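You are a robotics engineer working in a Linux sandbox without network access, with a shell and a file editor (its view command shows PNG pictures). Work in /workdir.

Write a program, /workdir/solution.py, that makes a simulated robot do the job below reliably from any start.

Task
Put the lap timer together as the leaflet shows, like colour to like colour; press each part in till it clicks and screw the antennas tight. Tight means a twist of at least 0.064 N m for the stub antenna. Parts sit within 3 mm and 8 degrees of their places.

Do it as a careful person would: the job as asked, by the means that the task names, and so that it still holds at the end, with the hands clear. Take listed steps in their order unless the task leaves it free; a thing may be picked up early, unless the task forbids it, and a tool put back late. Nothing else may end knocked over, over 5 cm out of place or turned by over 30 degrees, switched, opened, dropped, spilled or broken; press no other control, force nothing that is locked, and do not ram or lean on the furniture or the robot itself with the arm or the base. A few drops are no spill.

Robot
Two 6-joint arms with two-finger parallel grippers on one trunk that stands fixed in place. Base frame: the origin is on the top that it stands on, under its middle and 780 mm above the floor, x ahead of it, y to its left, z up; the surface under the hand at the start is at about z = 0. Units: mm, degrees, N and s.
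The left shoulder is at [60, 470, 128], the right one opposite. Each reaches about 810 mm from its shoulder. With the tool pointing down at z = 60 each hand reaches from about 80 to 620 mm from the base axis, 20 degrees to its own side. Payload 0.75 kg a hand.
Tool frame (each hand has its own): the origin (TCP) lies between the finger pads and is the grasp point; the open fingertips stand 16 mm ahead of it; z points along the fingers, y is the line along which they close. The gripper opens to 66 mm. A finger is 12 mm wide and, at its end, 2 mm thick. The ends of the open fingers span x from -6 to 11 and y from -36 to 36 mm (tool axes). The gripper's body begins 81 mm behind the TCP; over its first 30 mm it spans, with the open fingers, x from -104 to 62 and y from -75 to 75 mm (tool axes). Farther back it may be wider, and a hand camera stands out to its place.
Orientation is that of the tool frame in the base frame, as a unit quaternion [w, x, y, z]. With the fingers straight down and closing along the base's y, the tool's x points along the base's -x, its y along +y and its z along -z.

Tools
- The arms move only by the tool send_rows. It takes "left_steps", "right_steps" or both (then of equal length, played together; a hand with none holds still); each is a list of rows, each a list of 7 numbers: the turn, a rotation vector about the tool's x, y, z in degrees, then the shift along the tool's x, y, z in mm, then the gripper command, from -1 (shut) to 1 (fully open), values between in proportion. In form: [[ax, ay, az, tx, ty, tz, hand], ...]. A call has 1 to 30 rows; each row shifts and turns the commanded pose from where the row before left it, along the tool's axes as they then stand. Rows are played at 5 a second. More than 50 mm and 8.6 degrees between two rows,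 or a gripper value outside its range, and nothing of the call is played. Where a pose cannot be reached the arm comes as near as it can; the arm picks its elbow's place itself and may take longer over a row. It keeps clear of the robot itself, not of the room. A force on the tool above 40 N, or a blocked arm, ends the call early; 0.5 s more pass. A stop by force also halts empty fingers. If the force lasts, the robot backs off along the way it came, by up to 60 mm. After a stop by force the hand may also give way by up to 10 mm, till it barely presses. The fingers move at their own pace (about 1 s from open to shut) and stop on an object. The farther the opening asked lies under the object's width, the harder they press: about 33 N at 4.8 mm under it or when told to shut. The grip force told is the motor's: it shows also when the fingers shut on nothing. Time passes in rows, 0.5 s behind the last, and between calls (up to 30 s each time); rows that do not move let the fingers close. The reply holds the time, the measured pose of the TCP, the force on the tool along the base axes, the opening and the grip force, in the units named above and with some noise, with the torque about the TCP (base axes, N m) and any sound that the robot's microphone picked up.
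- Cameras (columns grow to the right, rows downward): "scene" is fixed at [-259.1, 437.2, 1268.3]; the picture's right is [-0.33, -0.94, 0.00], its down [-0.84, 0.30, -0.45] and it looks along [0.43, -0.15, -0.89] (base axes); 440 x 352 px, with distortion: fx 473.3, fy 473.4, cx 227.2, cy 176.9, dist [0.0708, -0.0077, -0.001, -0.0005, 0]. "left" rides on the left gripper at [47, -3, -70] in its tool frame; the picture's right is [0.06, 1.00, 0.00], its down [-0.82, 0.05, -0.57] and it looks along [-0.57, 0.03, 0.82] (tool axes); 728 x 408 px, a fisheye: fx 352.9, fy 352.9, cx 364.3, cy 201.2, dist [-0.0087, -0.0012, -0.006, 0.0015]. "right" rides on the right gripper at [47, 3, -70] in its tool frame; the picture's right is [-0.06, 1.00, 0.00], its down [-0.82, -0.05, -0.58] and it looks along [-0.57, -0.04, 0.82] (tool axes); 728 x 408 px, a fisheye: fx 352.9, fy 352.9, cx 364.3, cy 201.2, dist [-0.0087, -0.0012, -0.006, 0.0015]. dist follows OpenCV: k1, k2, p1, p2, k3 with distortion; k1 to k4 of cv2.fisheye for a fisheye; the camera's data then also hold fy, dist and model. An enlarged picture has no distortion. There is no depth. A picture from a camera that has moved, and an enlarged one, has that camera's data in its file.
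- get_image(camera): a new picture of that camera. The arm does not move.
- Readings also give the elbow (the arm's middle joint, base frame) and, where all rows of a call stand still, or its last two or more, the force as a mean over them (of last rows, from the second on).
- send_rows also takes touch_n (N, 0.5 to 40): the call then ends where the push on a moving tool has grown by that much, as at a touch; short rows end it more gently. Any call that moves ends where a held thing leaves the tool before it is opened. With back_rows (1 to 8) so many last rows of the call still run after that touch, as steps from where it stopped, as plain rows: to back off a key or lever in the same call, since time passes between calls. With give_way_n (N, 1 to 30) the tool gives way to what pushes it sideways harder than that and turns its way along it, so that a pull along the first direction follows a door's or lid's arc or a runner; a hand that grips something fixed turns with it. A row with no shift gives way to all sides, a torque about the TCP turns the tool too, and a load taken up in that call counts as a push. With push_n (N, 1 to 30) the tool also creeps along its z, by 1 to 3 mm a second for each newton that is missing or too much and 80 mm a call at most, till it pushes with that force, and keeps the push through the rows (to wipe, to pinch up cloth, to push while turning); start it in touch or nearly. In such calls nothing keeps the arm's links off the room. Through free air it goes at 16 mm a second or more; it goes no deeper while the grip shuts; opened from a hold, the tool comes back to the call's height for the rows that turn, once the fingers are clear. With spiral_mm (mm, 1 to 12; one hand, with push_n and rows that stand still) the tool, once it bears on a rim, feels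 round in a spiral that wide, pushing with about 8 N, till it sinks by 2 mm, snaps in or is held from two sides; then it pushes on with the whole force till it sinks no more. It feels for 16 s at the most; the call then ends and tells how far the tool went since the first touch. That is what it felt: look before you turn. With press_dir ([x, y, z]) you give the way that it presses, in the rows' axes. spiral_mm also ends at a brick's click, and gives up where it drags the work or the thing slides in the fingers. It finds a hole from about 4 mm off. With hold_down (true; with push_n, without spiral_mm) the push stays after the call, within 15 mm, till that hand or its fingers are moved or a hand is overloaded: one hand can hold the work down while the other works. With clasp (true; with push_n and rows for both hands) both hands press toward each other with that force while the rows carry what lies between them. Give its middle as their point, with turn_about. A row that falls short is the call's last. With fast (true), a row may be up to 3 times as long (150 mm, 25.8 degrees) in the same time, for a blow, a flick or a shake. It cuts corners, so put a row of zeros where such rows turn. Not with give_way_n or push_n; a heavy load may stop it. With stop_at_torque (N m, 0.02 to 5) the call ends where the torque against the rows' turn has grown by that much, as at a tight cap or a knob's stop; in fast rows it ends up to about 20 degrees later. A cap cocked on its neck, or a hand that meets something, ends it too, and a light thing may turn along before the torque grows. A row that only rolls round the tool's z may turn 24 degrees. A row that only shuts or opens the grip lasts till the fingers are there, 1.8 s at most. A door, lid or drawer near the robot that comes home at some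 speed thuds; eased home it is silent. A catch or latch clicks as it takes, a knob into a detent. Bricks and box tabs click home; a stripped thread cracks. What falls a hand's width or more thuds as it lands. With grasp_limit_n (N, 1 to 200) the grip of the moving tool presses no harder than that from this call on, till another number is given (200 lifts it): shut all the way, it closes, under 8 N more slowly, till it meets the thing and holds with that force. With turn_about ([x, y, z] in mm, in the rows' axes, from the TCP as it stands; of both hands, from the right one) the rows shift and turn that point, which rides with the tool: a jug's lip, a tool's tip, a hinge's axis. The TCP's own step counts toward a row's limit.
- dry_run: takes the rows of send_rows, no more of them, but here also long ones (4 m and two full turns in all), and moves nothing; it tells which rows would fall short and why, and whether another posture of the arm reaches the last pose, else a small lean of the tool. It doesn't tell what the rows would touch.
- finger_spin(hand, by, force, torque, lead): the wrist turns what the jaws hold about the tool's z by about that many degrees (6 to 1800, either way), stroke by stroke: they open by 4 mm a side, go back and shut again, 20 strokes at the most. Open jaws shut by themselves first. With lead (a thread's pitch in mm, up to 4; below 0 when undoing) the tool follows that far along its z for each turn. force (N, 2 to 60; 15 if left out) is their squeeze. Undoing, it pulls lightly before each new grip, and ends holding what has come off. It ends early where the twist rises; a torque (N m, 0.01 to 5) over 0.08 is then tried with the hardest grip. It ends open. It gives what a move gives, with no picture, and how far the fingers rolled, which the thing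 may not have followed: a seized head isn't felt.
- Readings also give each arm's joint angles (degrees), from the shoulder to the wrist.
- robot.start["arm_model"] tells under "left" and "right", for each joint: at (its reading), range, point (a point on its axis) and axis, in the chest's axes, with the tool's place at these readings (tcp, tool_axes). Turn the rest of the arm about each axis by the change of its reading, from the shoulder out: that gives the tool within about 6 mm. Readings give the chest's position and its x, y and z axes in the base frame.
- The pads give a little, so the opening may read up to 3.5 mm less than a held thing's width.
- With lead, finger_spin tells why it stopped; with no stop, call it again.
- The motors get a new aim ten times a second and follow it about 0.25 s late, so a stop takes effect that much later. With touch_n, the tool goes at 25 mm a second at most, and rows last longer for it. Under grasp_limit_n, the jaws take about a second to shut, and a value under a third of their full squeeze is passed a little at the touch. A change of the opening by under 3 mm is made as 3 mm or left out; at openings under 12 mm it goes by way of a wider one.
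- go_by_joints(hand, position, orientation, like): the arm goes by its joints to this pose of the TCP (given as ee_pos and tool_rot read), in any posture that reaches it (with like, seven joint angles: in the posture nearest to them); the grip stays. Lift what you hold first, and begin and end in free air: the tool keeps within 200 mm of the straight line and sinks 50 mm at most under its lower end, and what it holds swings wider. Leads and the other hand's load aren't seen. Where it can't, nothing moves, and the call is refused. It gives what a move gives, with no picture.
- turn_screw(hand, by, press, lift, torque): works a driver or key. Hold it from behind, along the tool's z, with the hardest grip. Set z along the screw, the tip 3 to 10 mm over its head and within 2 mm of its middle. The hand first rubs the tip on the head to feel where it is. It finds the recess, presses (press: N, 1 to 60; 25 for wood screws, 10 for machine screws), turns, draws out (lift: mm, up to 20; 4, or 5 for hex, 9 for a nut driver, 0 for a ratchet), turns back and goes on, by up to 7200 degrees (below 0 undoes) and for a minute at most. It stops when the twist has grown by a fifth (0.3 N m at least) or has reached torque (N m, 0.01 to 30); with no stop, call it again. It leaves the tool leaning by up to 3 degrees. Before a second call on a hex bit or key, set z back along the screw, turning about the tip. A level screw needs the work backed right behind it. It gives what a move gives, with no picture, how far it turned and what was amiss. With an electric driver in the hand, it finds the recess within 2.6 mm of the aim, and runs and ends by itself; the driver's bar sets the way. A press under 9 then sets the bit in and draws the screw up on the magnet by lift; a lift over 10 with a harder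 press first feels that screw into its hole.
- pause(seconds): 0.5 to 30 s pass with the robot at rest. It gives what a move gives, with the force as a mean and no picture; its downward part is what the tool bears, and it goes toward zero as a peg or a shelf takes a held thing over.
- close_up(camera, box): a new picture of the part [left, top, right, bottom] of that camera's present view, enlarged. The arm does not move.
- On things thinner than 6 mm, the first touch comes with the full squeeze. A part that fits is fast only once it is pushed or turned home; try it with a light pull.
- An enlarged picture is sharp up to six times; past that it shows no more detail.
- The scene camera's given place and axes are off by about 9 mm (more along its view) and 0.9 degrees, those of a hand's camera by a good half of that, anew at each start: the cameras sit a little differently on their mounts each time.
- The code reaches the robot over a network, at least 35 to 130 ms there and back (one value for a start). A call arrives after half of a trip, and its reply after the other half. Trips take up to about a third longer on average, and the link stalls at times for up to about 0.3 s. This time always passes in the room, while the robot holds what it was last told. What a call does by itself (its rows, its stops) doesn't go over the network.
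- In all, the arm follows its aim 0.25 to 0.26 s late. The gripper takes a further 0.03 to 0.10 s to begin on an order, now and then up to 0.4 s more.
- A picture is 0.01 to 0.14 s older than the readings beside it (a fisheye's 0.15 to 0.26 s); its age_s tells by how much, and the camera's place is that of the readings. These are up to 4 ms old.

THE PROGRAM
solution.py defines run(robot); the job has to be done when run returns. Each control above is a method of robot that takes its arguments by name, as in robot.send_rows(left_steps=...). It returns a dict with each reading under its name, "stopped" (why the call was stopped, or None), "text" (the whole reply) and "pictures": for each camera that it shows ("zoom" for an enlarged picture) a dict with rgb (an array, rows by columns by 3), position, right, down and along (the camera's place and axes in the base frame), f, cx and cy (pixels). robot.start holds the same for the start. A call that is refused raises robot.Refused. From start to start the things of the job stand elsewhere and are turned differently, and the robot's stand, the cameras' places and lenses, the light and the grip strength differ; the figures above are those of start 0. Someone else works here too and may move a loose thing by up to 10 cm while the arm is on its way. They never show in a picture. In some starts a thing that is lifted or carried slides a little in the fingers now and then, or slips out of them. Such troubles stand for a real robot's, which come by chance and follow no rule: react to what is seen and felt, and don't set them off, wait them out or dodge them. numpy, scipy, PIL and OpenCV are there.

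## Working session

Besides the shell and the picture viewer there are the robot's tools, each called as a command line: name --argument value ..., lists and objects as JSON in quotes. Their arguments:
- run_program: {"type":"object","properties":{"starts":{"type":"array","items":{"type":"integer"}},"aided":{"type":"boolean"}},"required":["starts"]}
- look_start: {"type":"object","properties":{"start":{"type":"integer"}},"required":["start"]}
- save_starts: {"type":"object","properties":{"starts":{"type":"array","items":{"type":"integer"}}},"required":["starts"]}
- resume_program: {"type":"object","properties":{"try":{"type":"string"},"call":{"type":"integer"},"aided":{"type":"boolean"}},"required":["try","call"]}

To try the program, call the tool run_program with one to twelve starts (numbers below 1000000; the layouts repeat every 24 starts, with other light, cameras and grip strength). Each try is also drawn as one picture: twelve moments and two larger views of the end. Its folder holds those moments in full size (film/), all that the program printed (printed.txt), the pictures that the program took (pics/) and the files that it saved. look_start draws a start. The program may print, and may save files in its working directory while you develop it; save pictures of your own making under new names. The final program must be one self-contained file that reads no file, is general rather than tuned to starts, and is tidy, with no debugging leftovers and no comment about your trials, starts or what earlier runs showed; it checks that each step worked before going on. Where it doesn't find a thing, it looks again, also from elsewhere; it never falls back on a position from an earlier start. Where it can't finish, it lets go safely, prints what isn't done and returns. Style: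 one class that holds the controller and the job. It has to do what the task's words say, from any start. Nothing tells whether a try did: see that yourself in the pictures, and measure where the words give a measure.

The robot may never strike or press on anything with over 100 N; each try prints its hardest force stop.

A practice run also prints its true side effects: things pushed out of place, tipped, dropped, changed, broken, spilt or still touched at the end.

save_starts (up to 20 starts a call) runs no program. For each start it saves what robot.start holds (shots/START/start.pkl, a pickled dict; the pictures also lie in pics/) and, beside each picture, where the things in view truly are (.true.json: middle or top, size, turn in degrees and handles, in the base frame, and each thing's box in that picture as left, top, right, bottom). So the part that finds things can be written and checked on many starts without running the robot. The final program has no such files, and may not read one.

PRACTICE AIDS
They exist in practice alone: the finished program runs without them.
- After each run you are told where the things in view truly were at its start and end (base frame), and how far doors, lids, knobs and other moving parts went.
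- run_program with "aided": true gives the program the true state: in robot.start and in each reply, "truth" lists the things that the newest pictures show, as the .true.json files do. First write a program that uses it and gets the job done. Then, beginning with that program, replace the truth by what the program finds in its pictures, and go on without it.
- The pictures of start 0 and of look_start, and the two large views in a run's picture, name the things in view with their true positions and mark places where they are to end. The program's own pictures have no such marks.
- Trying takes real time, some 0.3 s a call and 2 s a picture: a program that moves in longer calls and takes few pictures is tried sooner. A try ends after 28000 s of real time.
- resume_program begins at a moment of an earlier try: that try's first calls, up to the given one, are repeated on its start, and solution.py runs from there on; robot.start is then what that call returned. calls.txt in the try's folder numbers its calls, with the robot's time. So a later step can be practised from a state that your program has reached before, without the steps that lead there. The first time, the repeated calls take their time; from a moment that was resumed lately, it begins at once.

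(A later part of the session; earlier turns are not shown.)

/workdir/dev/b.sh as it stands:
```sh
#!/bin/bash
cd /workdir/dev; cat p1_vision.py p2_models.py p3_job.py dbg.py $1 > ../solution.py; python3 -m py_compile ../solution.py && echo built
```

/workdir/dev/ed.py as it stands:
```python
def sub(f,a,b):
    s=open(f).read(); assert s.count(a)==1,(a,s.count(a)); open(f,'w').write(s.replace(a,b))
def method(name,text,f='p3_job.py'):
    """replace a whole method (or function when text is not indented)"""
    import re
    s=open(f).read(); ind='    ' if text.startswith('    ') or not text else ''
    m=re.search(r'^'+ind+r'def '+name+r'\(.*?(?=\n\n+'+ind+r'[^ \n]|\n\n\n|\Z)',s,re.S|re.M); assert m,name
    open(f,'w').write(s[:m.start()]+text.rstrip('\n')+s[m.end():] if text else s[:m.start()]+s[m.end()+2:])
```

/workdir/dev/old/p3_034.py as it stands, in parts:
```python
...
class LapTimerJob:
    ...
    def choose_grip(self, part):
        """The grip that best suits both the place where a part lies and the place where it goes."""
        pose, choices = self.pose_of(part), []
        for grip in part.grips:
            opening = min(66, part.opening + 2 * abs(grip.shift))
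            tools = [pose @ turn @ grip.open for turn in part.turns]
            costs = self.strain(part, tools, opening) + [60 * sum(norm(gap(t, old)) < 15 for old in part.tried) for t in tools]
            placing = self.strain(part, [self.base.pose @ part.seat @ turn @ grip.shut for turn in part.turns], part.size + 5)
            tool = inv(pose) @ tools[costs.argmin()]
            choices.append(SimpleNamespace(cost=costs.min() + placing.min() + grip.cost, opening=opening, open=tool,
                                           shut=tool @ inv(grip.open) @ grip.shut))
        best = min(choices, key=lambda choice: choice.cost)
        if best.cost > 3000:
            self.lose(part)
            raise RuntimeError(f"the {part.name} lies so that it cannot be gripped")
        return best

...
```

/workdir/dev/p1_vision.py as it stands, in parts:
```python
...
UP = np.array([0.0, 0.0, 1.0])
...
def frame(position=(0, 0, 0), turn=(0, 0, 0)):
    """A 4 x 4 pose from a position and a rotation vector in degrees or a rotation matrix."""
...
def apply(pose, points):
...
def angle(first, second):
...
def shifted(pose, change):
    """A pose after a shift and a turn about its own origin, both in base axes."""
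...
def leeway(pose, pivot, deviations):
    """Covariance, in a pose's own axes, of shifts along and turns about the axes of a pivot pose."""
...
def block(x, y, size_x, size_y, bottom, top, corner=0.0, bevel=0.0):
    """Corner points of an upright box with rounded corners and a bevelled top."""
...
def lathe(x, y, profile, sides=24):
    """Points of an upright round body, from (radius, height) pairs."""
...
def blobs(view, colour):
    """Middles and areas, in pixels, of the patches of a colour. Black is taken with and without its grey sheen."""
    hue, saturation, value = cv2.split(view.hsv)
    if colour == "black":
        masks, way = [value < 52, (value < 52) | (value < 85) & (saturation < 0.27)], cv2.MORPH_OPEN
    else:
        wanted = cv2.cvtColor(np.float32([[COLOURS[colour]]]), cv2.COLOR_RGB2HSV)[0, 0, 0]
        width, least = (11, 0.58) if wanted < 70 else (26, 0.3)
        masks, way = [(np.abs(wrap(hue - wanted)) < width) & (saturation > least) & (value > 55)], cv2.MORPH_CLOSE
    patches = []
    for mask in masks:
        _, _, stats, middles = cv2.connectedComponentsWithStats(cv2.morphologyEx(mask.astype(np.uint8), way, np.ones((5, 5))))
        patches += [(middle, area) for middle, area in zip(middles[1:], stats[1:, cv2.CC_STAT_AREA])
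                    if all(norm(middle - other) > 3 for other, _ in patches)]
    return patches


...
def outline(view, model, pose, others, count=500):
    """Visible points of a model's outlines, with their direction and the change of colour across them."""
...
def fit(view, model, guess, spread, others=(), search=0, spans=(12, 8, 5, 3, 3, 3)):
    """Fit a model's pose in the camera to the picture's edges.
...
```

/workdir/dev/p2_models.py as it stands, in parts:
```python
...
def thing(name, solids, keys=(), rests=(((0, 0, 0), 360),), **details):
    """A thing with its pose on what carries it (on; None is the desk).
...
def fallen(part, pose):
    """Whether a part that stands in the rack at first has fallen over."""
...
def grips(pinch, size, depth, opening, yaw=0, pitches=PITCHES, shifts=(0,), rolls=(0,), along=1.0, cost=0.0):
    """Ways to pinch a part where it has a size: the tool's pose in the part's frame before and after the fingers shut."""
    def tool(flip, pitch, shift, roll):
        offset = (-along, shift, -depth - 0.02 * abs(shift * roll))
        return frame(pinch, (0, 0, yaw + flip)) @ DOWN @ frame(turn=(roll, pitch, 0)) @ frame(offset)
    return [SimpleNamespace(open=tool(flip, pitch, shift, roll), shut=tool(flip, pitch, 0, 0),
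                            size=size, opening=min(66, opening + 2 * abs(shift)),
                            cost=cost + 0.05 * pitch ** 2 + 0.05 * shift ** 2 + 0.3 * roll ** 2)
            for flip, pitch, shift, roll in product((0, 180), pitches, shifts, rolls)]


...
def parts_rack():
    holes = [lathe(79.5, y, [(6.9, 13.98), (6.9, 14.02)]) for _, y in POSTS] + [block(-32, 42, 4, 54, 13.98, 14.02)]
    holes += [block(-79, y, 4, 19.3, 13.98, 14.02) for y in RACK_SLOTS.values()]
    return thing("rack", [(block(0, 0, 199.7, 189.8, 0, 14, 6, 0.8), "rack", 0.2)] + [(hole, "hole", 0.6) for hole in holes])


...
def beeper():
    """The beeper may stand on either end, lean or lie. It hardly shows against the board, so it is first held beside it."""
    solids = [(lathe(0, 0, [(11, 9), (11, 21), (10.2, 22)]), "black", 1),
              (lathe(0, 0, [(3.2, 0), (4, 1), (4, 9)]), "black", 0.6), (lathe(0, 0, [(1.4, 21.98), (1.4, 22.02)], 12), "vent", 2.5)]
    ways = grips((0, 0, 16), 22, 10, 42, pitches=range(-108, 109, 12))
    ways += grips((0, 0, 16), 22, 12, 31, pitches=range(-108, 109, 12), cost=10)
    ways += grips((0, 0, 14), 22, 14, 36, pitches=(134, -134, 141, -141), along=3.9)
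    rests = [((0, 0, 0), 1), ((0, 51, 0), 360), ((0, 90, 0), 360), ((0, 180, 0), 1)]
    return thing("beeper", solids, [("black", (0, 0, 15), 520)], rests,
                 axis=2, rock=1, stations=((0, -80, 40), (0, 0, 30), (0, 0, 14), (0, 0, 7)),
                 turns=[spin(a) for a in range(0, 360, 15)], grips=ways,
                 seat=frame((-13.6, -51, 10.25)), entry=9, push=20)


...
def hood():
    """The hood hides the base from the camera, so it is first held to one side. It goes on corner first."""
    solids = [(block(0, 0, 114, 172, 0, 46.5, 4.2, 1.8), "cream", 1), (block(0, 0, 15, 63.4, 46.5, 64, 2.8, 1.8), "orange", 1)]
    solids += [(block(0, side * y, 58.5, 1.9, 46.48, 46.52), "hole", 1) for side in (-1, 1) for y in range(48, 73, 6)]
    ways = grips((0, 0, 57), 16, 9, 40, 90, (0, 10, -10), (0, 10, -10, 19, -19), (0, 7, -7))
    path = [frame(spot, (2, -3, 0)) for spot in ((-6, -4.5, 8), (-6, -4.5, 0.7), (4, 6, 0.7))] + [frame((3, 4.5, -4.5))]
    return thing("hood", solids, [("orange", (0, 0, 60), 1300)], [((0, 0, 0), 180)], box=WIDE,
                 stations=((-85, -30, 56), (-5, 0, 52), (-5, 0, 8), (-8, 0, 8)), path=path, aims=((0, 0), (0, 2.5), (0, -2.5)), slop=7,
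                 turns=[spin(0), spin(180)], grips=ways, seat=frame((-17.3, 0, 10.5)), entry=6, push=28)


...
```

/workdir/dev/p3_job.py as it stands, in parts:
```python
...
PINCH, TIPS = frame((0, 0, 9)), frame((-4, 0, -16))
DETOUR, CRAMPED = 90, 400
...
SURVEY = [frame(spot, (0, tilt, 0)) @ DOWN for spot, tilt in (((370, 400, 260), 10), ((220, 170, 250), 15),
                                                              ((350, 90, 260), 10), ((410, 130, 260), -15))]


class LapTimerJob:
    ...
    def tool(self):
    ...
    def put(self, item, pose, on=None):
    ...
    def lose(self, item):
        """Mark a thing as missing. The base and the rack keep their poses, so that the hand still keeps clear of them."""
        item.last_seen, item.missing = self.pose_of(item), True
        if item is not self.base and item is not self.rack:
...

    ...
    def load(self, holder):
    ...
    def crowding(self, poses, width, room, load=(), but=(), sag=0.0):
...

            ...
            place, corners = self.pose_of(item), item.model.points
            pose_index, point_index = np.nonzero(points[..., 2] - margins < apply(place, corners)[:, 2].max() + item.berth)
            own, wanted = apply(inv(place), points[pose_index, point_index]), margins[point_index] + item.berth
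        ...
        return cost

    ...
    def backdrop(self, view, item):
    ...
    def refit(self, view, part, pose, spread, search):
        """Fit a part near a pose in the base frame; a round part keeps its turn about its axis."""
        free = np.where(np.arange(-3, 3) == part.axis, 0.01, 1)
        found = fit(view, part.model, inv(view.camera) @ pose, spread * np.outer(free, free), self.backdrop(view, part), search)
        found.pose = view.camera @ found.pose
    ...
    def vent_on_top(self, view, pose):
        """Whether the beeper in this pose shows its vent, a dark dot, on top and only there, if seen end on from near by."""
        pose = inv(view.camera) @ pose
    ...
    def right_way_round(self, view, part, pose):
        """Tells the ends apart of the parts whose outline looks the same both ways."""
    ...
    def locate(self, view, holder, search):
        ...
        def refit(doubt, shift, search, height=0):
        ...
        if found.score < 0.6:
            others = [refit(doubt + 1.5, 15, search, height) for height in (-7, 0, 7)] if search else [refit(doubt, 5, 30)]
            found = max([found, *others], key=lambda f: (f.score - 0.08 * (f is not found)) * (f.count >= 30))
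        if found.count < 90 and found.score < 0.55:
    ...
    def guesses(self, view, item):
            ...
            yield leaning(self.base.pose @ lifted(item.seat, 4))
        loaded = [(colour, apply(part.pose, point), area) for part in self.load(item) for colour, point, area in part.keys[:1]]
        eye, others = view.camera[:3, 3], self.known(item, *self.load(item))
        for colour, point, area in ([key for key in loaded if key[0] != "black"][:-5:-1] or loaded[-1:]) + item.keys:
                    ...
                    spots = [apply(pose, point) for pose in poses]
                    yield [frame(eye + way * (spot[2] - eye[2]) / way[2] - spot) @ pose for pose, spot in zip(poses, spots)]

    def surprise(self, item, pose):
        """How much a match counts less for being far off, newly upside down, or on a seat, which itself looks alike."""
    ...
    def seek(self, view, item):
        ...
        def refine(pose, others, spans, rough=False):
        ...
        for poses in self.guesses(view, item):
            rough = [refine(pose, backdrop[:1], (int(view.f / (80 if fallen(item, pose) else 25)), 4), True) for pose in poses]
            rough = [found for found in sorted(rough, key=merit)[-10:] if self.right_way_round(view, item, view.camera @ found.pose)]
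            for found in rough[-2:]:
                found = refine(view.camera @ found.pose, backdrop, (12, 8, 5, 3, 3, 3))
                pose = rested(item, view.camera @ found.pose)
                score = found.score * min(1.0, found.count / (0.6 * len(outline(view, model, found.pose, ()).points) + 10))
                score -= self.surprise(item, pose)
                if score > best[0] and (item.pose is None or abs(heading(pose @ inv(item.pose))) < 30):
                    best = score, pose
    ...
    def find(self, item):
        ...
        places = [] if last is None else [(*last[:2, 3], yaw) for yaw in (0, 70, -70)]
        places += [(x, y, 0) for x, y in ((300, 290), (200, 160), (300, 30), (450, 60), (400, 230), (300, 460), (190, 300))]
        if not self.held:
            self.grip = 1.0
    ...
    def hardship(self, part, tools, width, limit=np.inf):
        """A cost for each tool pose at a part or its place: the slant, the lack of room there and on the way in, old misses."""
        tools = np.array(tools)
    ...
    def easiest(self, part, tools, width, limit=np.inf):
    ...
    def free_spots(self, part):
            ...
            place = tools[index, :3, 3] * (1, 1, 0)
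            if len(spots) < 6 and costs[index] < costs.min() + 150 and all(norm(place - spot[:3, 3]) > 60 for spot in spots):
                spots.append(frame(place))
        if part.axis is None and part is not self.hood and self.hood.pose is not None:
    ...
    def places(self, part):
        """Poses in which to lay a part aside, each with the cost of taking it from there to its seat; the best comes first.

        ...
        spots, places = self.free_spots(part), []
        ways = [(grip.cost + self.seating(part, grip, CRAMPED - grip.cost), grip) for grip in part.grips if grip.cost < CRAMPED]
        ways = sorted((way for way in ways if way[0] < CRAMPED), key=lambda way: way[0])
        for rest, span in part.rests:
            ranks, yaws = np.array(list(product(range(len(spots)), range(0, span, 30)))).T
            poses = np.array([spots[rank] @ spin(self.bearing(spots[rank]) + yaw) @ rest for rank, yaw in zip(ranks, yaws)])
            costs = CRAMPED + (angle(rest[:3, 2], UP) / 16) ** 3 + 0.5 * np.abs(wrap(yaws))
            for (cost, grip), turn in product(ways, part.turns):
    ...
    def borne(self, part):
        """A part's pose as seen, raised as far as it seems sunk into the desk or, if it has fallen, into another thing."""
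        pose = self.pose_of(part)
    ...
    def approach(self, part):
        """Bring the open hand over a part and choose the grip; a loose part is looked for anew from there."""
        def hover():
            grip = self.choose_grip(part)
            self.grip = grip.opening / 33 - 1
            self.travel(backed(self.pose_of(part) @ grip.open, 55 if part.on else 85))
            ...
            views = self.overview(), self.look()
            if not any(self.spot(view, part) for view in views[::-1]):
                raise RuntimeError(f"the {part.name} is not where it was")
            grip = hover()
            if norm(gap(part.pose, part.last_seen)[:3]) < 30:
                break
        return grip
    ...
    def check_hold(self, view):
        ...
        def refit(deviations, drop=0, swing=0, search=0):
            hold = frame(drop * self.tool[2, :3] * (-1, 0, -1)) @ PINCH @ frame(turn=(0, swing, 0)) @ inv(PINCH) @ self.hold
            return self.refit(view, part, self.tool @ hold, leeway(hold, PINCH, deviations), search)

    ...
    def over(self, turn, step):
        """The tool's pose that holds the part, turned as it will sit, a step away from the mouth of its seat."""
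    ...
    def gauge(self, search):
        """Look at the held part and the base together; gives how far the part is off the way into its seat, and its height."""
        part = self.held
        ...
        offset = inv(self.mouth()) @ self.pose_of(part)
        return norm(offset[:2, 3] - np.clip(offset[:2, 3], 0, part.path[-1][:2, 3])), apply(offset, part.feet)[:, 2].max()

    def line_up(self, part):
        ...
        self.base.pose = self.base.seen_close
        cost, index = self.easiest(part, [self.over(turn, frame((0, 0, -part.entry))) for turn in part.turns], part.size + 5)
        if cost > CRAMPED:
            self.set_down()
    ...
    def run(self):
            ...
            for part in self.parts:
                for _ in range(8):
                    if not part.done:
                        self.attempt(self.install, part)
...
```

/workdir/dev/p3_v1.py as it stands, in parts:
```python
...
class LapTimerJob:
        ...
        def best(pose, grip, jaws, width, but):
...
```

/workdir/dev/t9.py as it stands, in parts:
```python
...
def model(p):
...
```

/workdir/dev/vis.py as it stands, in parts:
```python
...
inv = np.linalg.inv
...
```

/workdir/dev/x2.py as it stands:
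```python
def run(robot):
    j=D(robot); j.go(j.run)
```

```bash
cd /workdir/dev; awk 'length>120{print FILENAME":"FNR":"length}' p1_vision.py p2_models.py p3_job.py | tr '\n' ' '; echo; awk 'length>120' p1_vision.py p2_models.py p3_job.py | wc -l; awk 'length>128{print FILENAME":"FNR": "$0}' p1_vision.py p2_models.py p3_job.py
```

```text
p1_vision.py:84:129 p1_vision.py:224:126 p2_models.py:67:122 p2_models.py:115:125 p2_models.py:162:124 p2_models.py:164:132 p2_models.py:182:136 p2_models.py:193:127 p2_models.py:198:135 p3_job.py:175:122 p3_job.py:204:130 p3_job.py:229:123 p3_job.py:275:131 p3_job.py:288:128 p3_job.py:309:125 p3_job.py:362:123 p3_job.py:395:127 p3_job.py:414:124 p3_job.py:431:132 p3_job.py:432:121 p3_job.py:436:127 p3_job.py:437:133 p3_job.py:441:123 p3_job.py:507:124 p3_job.py:523:128 p3_job.py:528:130 p3_job.py:557:125 p3_job.py:564:124 p3_job.py:569:128 p3_job.py:573:124 p3_job.py:595:123 p3_job.py:617:121 p3_job.py:636:132 p3_job.py:645:136 p3_job.py:675:121 p3_job.py:747:124 p3_job.py:793:127 p3_job.py:803:122 p3_job.py:808:125 
39
p1_vision.py:84:     return [pose] + [shifted(pose, np.r_[0, 0, 0, lean * side]) for lean, pitch in ((11, 2), (22, 1)) for side in sides[::pitch]]
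p2_models.py:164:               (lathe(0, 0, [(3.2, 0), (4, 1), (4, 9)]), "black", 0.6), (lathe(0, 0, [(1.4, 21.98), (1.4, 22.02)], 12), "vent", 2.5)]
p2_models.py:182:     path = [frame((0, along, height), (tilt, 0, 0)) for along, height, tilt in ((-2, 5, -8), (-2, -0.5, -8), (4, -0.5, -8), (4, -6, 0))]
p2_models.py:198:                  stations=((-85, -30, 56), (-5, 0, 52), (-5, 0, 8), (-8, 0, 8)), path=path, aims=((0, 0), (0, 2.5), (0, -2.5)), slop=7,
p3_job.py:204:         sink = angle(reach, UP) - np.degrees(np.arccos(np.clip((upper ** 2 + span ** 2 - fore ** 2) / (2 * upper * span), -1, 1)))
p3_job.py:275:         tries = [fit(view, view.fingers, inv(self.mount @ frame((0, 0, depth))), spread, search=70) for depth in range(-12, 13, 4)]
p3_job.py:431:             spread = leeway(pose, frame(apply(pose, item.model.points.mean(0)) if loose else pose[:3, 3]), (8, 8, 4, rock, rock, 6))
p3_job.py:437:             rough = [found for found in sorted(rough, key=merit)[-10:] if self.right_way_round(view, item, view.camera @ found.pose)]
p3_job.py:528:             costs += 60 * ((norm(tools[:, :3, 3] - old[:3, 3], axis=1) < 10) & (np.abs(tools - old)[:, :3, :3].max((1, 2)) < 0.2))
p3_job.py:636:                 taking, index = self.easiest(part, [pose @ turn @ grip.open for turn in part.turns], grip.opening, best.cost - cost)
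p3_job.py:645:                     best = SimpleNamespace(cost=cost, open=turn @ grip.open, shut=turn @ grip.shut, opening=grip.opening, detour=detour)
```

```bash
cd /workdir/dev; cp p1_vision.py old/p1_060.py; cp p2_models.py old/p2_060.py; cp p3_job.py old/p3_060.py
cat > e.py <<'EOF'
from ed import *
a,b,c='p1_vision.py','p2_models.py','p3_job.py'
sub(a,'''    return [pose] + [shifted(pose, np.r_[0, 0, 0, lean * side]) for lean, pitch in ((11, 2), (22, 1)) for side in sides[::pitch]]''',
'''    leans = [lean * side for lean, pitch in ((11, 2), (22, 1)) for side in sides[::pitch]]
    return [pose] + [shifted(pose, np.r_[0, 0, 0, lean]) for lean in leans]''')
sub(a,'''        _, _, stats, middles = cv2.connectedComponentsWithStats(cv2.morphologyEx(mask.astype(np.uint8), way, np.ones((5, 5))))''',
'''        mask = cv2.morphologyEx(mask.astype(np.uint8), way, np.ones((5, 5)))
        _, _, stats, middles = cv2.connectedComponentsWithStats(mask)''')
sub(b,'''    """Ways to pinch a part where it has a size: the tool's pose in the part's frame before and after the fingers shut."""''',
'''    """Ways to pinch a part where it has a size: the tool's pose in its frame before and after the fingers shut."""''')
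sub(b,'''    return thing("rack", [(block(0, 0, 199.7, 189.8, 0, 14, 6, 0.8), "rack", 0.2)] + [(hole, "hole", 0.6) for hole in holes])''',
'''    board = block(0, 0, 199.7, 189.8, 0, 14, 6, 0.8)
    return thing("rack", [(board, "rack", 0.2)] + [(hole, "hole", 0.6) for hole in holes])''')
sub(b,'''    """The beeper may stand on either end, lean or lie. It hardly shows against the board, so it is first held beside it."""''',
'''    """The beeper may stand on either end, lean or lie. It hardly shows against the board, so is first held beside it."""''')
sub(b,'''(4, 9)]), "black", 0.6), (lathe(0, 0, [(1.4, 21.98)''','''(4, 9)]), "black", 0.6),
              (lathe(0, 0, [(1.4, 21.98)''')
sub(b,'''    path = [frame((0, along, height), (tilt, 0, 0)) for along, height, tilt in ((-2, 5, -8), (-2, -0.5, -8), (4, -0.5, -8), (4, -6, 0))]''',
'''    path = [frame((0, along, height), (tilt, 0, 0))
            for along, height, tilt in ((-2, 5, -8), (-2, -0.5, -8), (4, -0.5, -8), (4, -6, 0))]''')
sub(b,'''"cream", 1), (block(0, 0, 15, 63.4''','''"cream", 1),
              (block(0, 0, 15, 63.4''')
sub(b,'''(-8, 0, 8)), path=path, aims=((0, 0), (0, 2.5), (0, -2.5)), slop=7,''','''(-8, 0, 8)),
                 path=path, aims=((0, 0), (0, 2.5), (0, -2.5)), slop=7,''')
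sub(c,'''        """Mark a thing as missing. The base and the rack keep their poses, so that the hand still keeps clear of them."""''',
'''        """Mark a thing as missing. The base and the rack keep their poses, so that the hand keeps clear of them."""''')
sub(c,'''        sink = angle(reach, UP) - np.degrees(np.arccos(np.clip((upper ** 2 + span ** 2 - fore ** 2) / (2 * upper * span), -1, 1)))''',
'''        cosine = np.clip((upper ** 2 + span ** 2 - fore ** 2) / (2 * upper * span), -1, 1)
        sink = angle(reach, UP) - np.degrees(np.arccos(cosine))''')
sub(c,'''            pose_index, point_index = np.nonzero(points[..., 2] - margins < apply(place, corners)[:, 2].max() + item.berth)''',
'''            top = apply(place, corners)[:, 2].max() + item.berth
            pose_index, point_index = np.nonzero(points[..., 2] - margins < top)''')
sub(c,'''spread, search=70) for depth in range(-12, 13, 4)]''','''spread, search=70)
                 for depth in range(-12, 13, 4)]''')
sub(c,'''        found = fit(view, part.model, inv(view.camera) @ pose, spread * np.outer(free, free), self.backdrop(view, part), search)''',
'''        spread = spread * np.outer(free, free)
        found = fit(view, part.model, inv(view.camera) @ pose, spread, self.backdrop(view, part), search)''')
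sub(c,'''        """Whether the beeper in this pose shows its vent, a dark dot, on top and only there, if seen end on from near by."""''',
'''        """Whether the beeper in this pose, if seen end on from near by, shows its dark vent on top and only there."""''')
sub(c,'''            others = [refit(doubt + 1.5, 15, search, height) for height in (-7, 0, 7)] if search else [refit(doubt, 5, 30)]
''','''            starts = [(doubt + 1.5, 15, search, height) for height in (-7, 0, 7)] if search else [(doubt, 5, 30)]
            others = [refit(*start) for start in starts]
''')
sub(c,'''        loaded = [(colour, apply(part.pose, point), area) for part in self.load(item) for colour, point, area in part.keys[:1]]''',
'''        loaded = [(colour, apply(part.pose, point), area)
                  for part in self.load(item) for colour, point, area in part.keys[:1]]''')
sub(c,'''                    yield [frame(eye + way * (spot[2] - eye[2]) / way[2] - spot) @ pose for pose, spot in zip(poses, spots)]''',
'''                    yield [frame(eye + way * (spot[2] - eye[2]) / way[2] - spot) @ pose
                           for pose, spot in zip(poses, spots)]''')
sub(c,'''            spread = leeway(pose, frame(apply(pose, item.model.points.mean(0)) if loose else pose[:3, 3]), (8, 8, 4, rock, rock, 6))
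            return fit(view, model, inv(view.camera) @ pose, spread, others, int(view.f / 12) * (loose and rough), spans)
''','''            pivot = frame(apply(pose, item.model.points.mean(0)) if loose else pose[:3, 3])
            spread, search = leeway(pose, pivot, (8, 8, 4, rock, rock, 6)), int(view.f / 12) * (loose and rough)
            return fit(view, model, inv(view.camera) @ pose, spread, others, search, spans)
''')
sub(c,'''            rough = [refine(pose, backdrop[:1], (int(view.f / (80 if fallen(item, pose) else 25)), 4), True) for pose in poses]
            rough = [found for found in sorted(rough, key=merit)[-10:] if self.right_way_round(view, item, view.camera @ found.pose)]
''','''            rough = [refine(pose, backdrop[:1], (int(view.f / (80 if fallen(item, pose) else 25)), 4), True)
                     for pose in poses]
            rough = [found for found in sorted(rough, key=merit)[-10:]
                     if self.right_way_round(view, item, view.camera @ found.pose)]
''')
sub(c,'''                score = found.score * min(1.0, found.count / (0.6 * len(outline(view, model, found.pose, ()).points) + 10))
                score -= self.surprise(item, pose)
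''','''                unhidden = len(outline(view, model, found.pose, ()).points)
                score = found.score * min(1.0, found.count / (0.6 * unhidden + 10)) - self.surprise(item, pose)
''')
sub(c,'''        places += [(x, y, 0) for x, y in ((300, 290), (200, 160), (300, 30), (450, 60), (400, 230), (300, 460), (190, 300))]
''','''        places += [(x, y, 0) for x, y in LOOKOUTS]
''')
sub(c,'''((350, 90, 260), 10), ((410, 130, 260), -15))]
''','''((350, 90, 260), 10), ((410, 130, 260), -15))]
LOOKOUTS = (300, 290), (200, 160), (300, 30), (450, 60), (400, 230), (300, 460), (190, 300)
''')
sub(c,'''        """A cost for each tool pose at a part or its place: the slant, the lack of room there and on the way in, old misses."""''',
'''        """A cost for each tool pose at a part or its place: slant, lack of room there and on the way in, old misses."""''')
sub(c,'''            costs += 60 * ((norm(tools[:, :3, 3] - old[:3, 3], axis=1) < 10) & (np.abs(tools - old)[:, :3, :3].max((1, 2)) < 0.2))''',
'''            change = np.abs(tools - old)
            costs += 60 * ((norm(change[:, :3, 3], axis=1) < 10) & (change[:, :3, :3].max((1, 2)) < 0.2))''')
sub(c,'''            if len(spots) < 6 and costs[index] < costs.min() + 150 and all(norm(place - spot[:3, 3]) > 60 for spot in spots):
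''','''            apart = all(norm(place - spot[:3, 3]) > 60 for spot in spots)
            if apart and len(spots) < 6 and costs[index] < costs.min() + 150:
''')
sub(c,'''        """Poses in which to lay a part aside, each with the cost of taking it from there to its seat; the best comes first.''',
'''        """Poses in which to lay a part aside, each with the cost of taking it from there to its seat; the best first.''')
sub(c,'''CRAMPED - grip.cost), grip) for grip in part.grips if grip.cost < CRAMPED]''','''CRAMPED - grip.cost), grip)
                for grip in part.grips if grip.cost < CRAMPED]''')
sub(c,'''@ rest for rank, yaw in zip(ranks, yaws)])''','''@ rest
                              for rank, yaw in zip(ranks, yaws)])''')
sub(c,'''        """A part's pose as seen, raised as far as it seems sunk into the desk or, if it has fallen, into another thing."""''',
'''        """A part's pose as seen, raised as far as it seems sunk into the desk or, if fallen, into another thing."""''')
sub(c,'''                taking, index = self.easiest(part, [pose @ turn @ grip.open for turn in part.turns], grip.opening, best.cost - cost)
''','''                tools = [pose @ turn @ grip.open for turn in part.turns]
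                taking, index = self.easiest(part, tools, grip.opening, best.cost - cost)
''')
sub(c,'''shut=turn @ grip.shut, opening=grip.opening, detour=detour)''','''shut=turn @ grip.shut,
                                           opening=grip.opening, detour=detour)''')
sub(c,'''            hold = frame(drop * self.tool[2, :3] * (-1, 0, -1)) @ PINCH @ frame(turn=(0, swing, 0)) @ inv(PINCH) @ self.hold
''','''            slide = frame(drop * self.tool[2, :3] * (-1, 0, -1))
            hold = slide @ PINCH @ frame(turn=(0, swing, 0)) @ inv(PINCH) @ self.hold
''')
sub(c,'''        """Look at the held part and the base together; gives how far the part is off the way into its seat, and its height."""''',
'''        """Look at the held part and the base together; gives how far it is off the way into its seat, and its height."""''')
sub(c,'''        return norm(offset[:2, 3] - np.clip(offset[:2, 3], 0, part.path[-1][:2, 3])), apply(offset, part.feet)[:, 2].max()
''','''        aside = offset[:2, 3] - np.clip(offset[:2, 3], 0, part.path[-1][:2, 3])
        return norm(aside), apply(offset, part.feet)[:, 2].max()
''')
sub(c,'''        cost, index = self.easiest(part, [self.over(turn, frame((0, 0, -part.entry))) for turn in part.turns], part.size + 5)
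''','''        seats = [self.over(turn, frame((0, 0, -part.entry))) for turn in part.turns]
        cost, index = self.easiest(part, seats, part.size + 5)
''')
# behaviour
sub(c,'''        """Bring the open hand over a part and choose the grip; a loose part is looked for anew from there."""''',
'''        """Bring the open hand over a part and choose the grip; a loose part is looked for anew from there.

        A fallen part shows poorly to a slanted hand; it is left to the close look to tell whether it is still there.
        """''')
sub(c,'''            if not any(self.spot(view, part) for view in views[::-1]):
                raise RuntimeError(f"the {part.name} is not where it was")
''','''            if not any(self.spot(view, part) for view in views[::-1]):
                if not fallen(part, part.last_seen):
                    raise RuntimeError(f"the {part.name} is not where it was")
                self.put(part, part.last_seen)
''')
sub(c,'for _ in range(8):\n                    if not part.done','for _ in range(12):\n                    if not part.done')
EOF
python3 e.py && awk 'length>121{print FILENAME":"FNR": "$0}' p1_vision.py p2_models.py p3_job.py; ./b.sh x2.py
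```

```text
built
```

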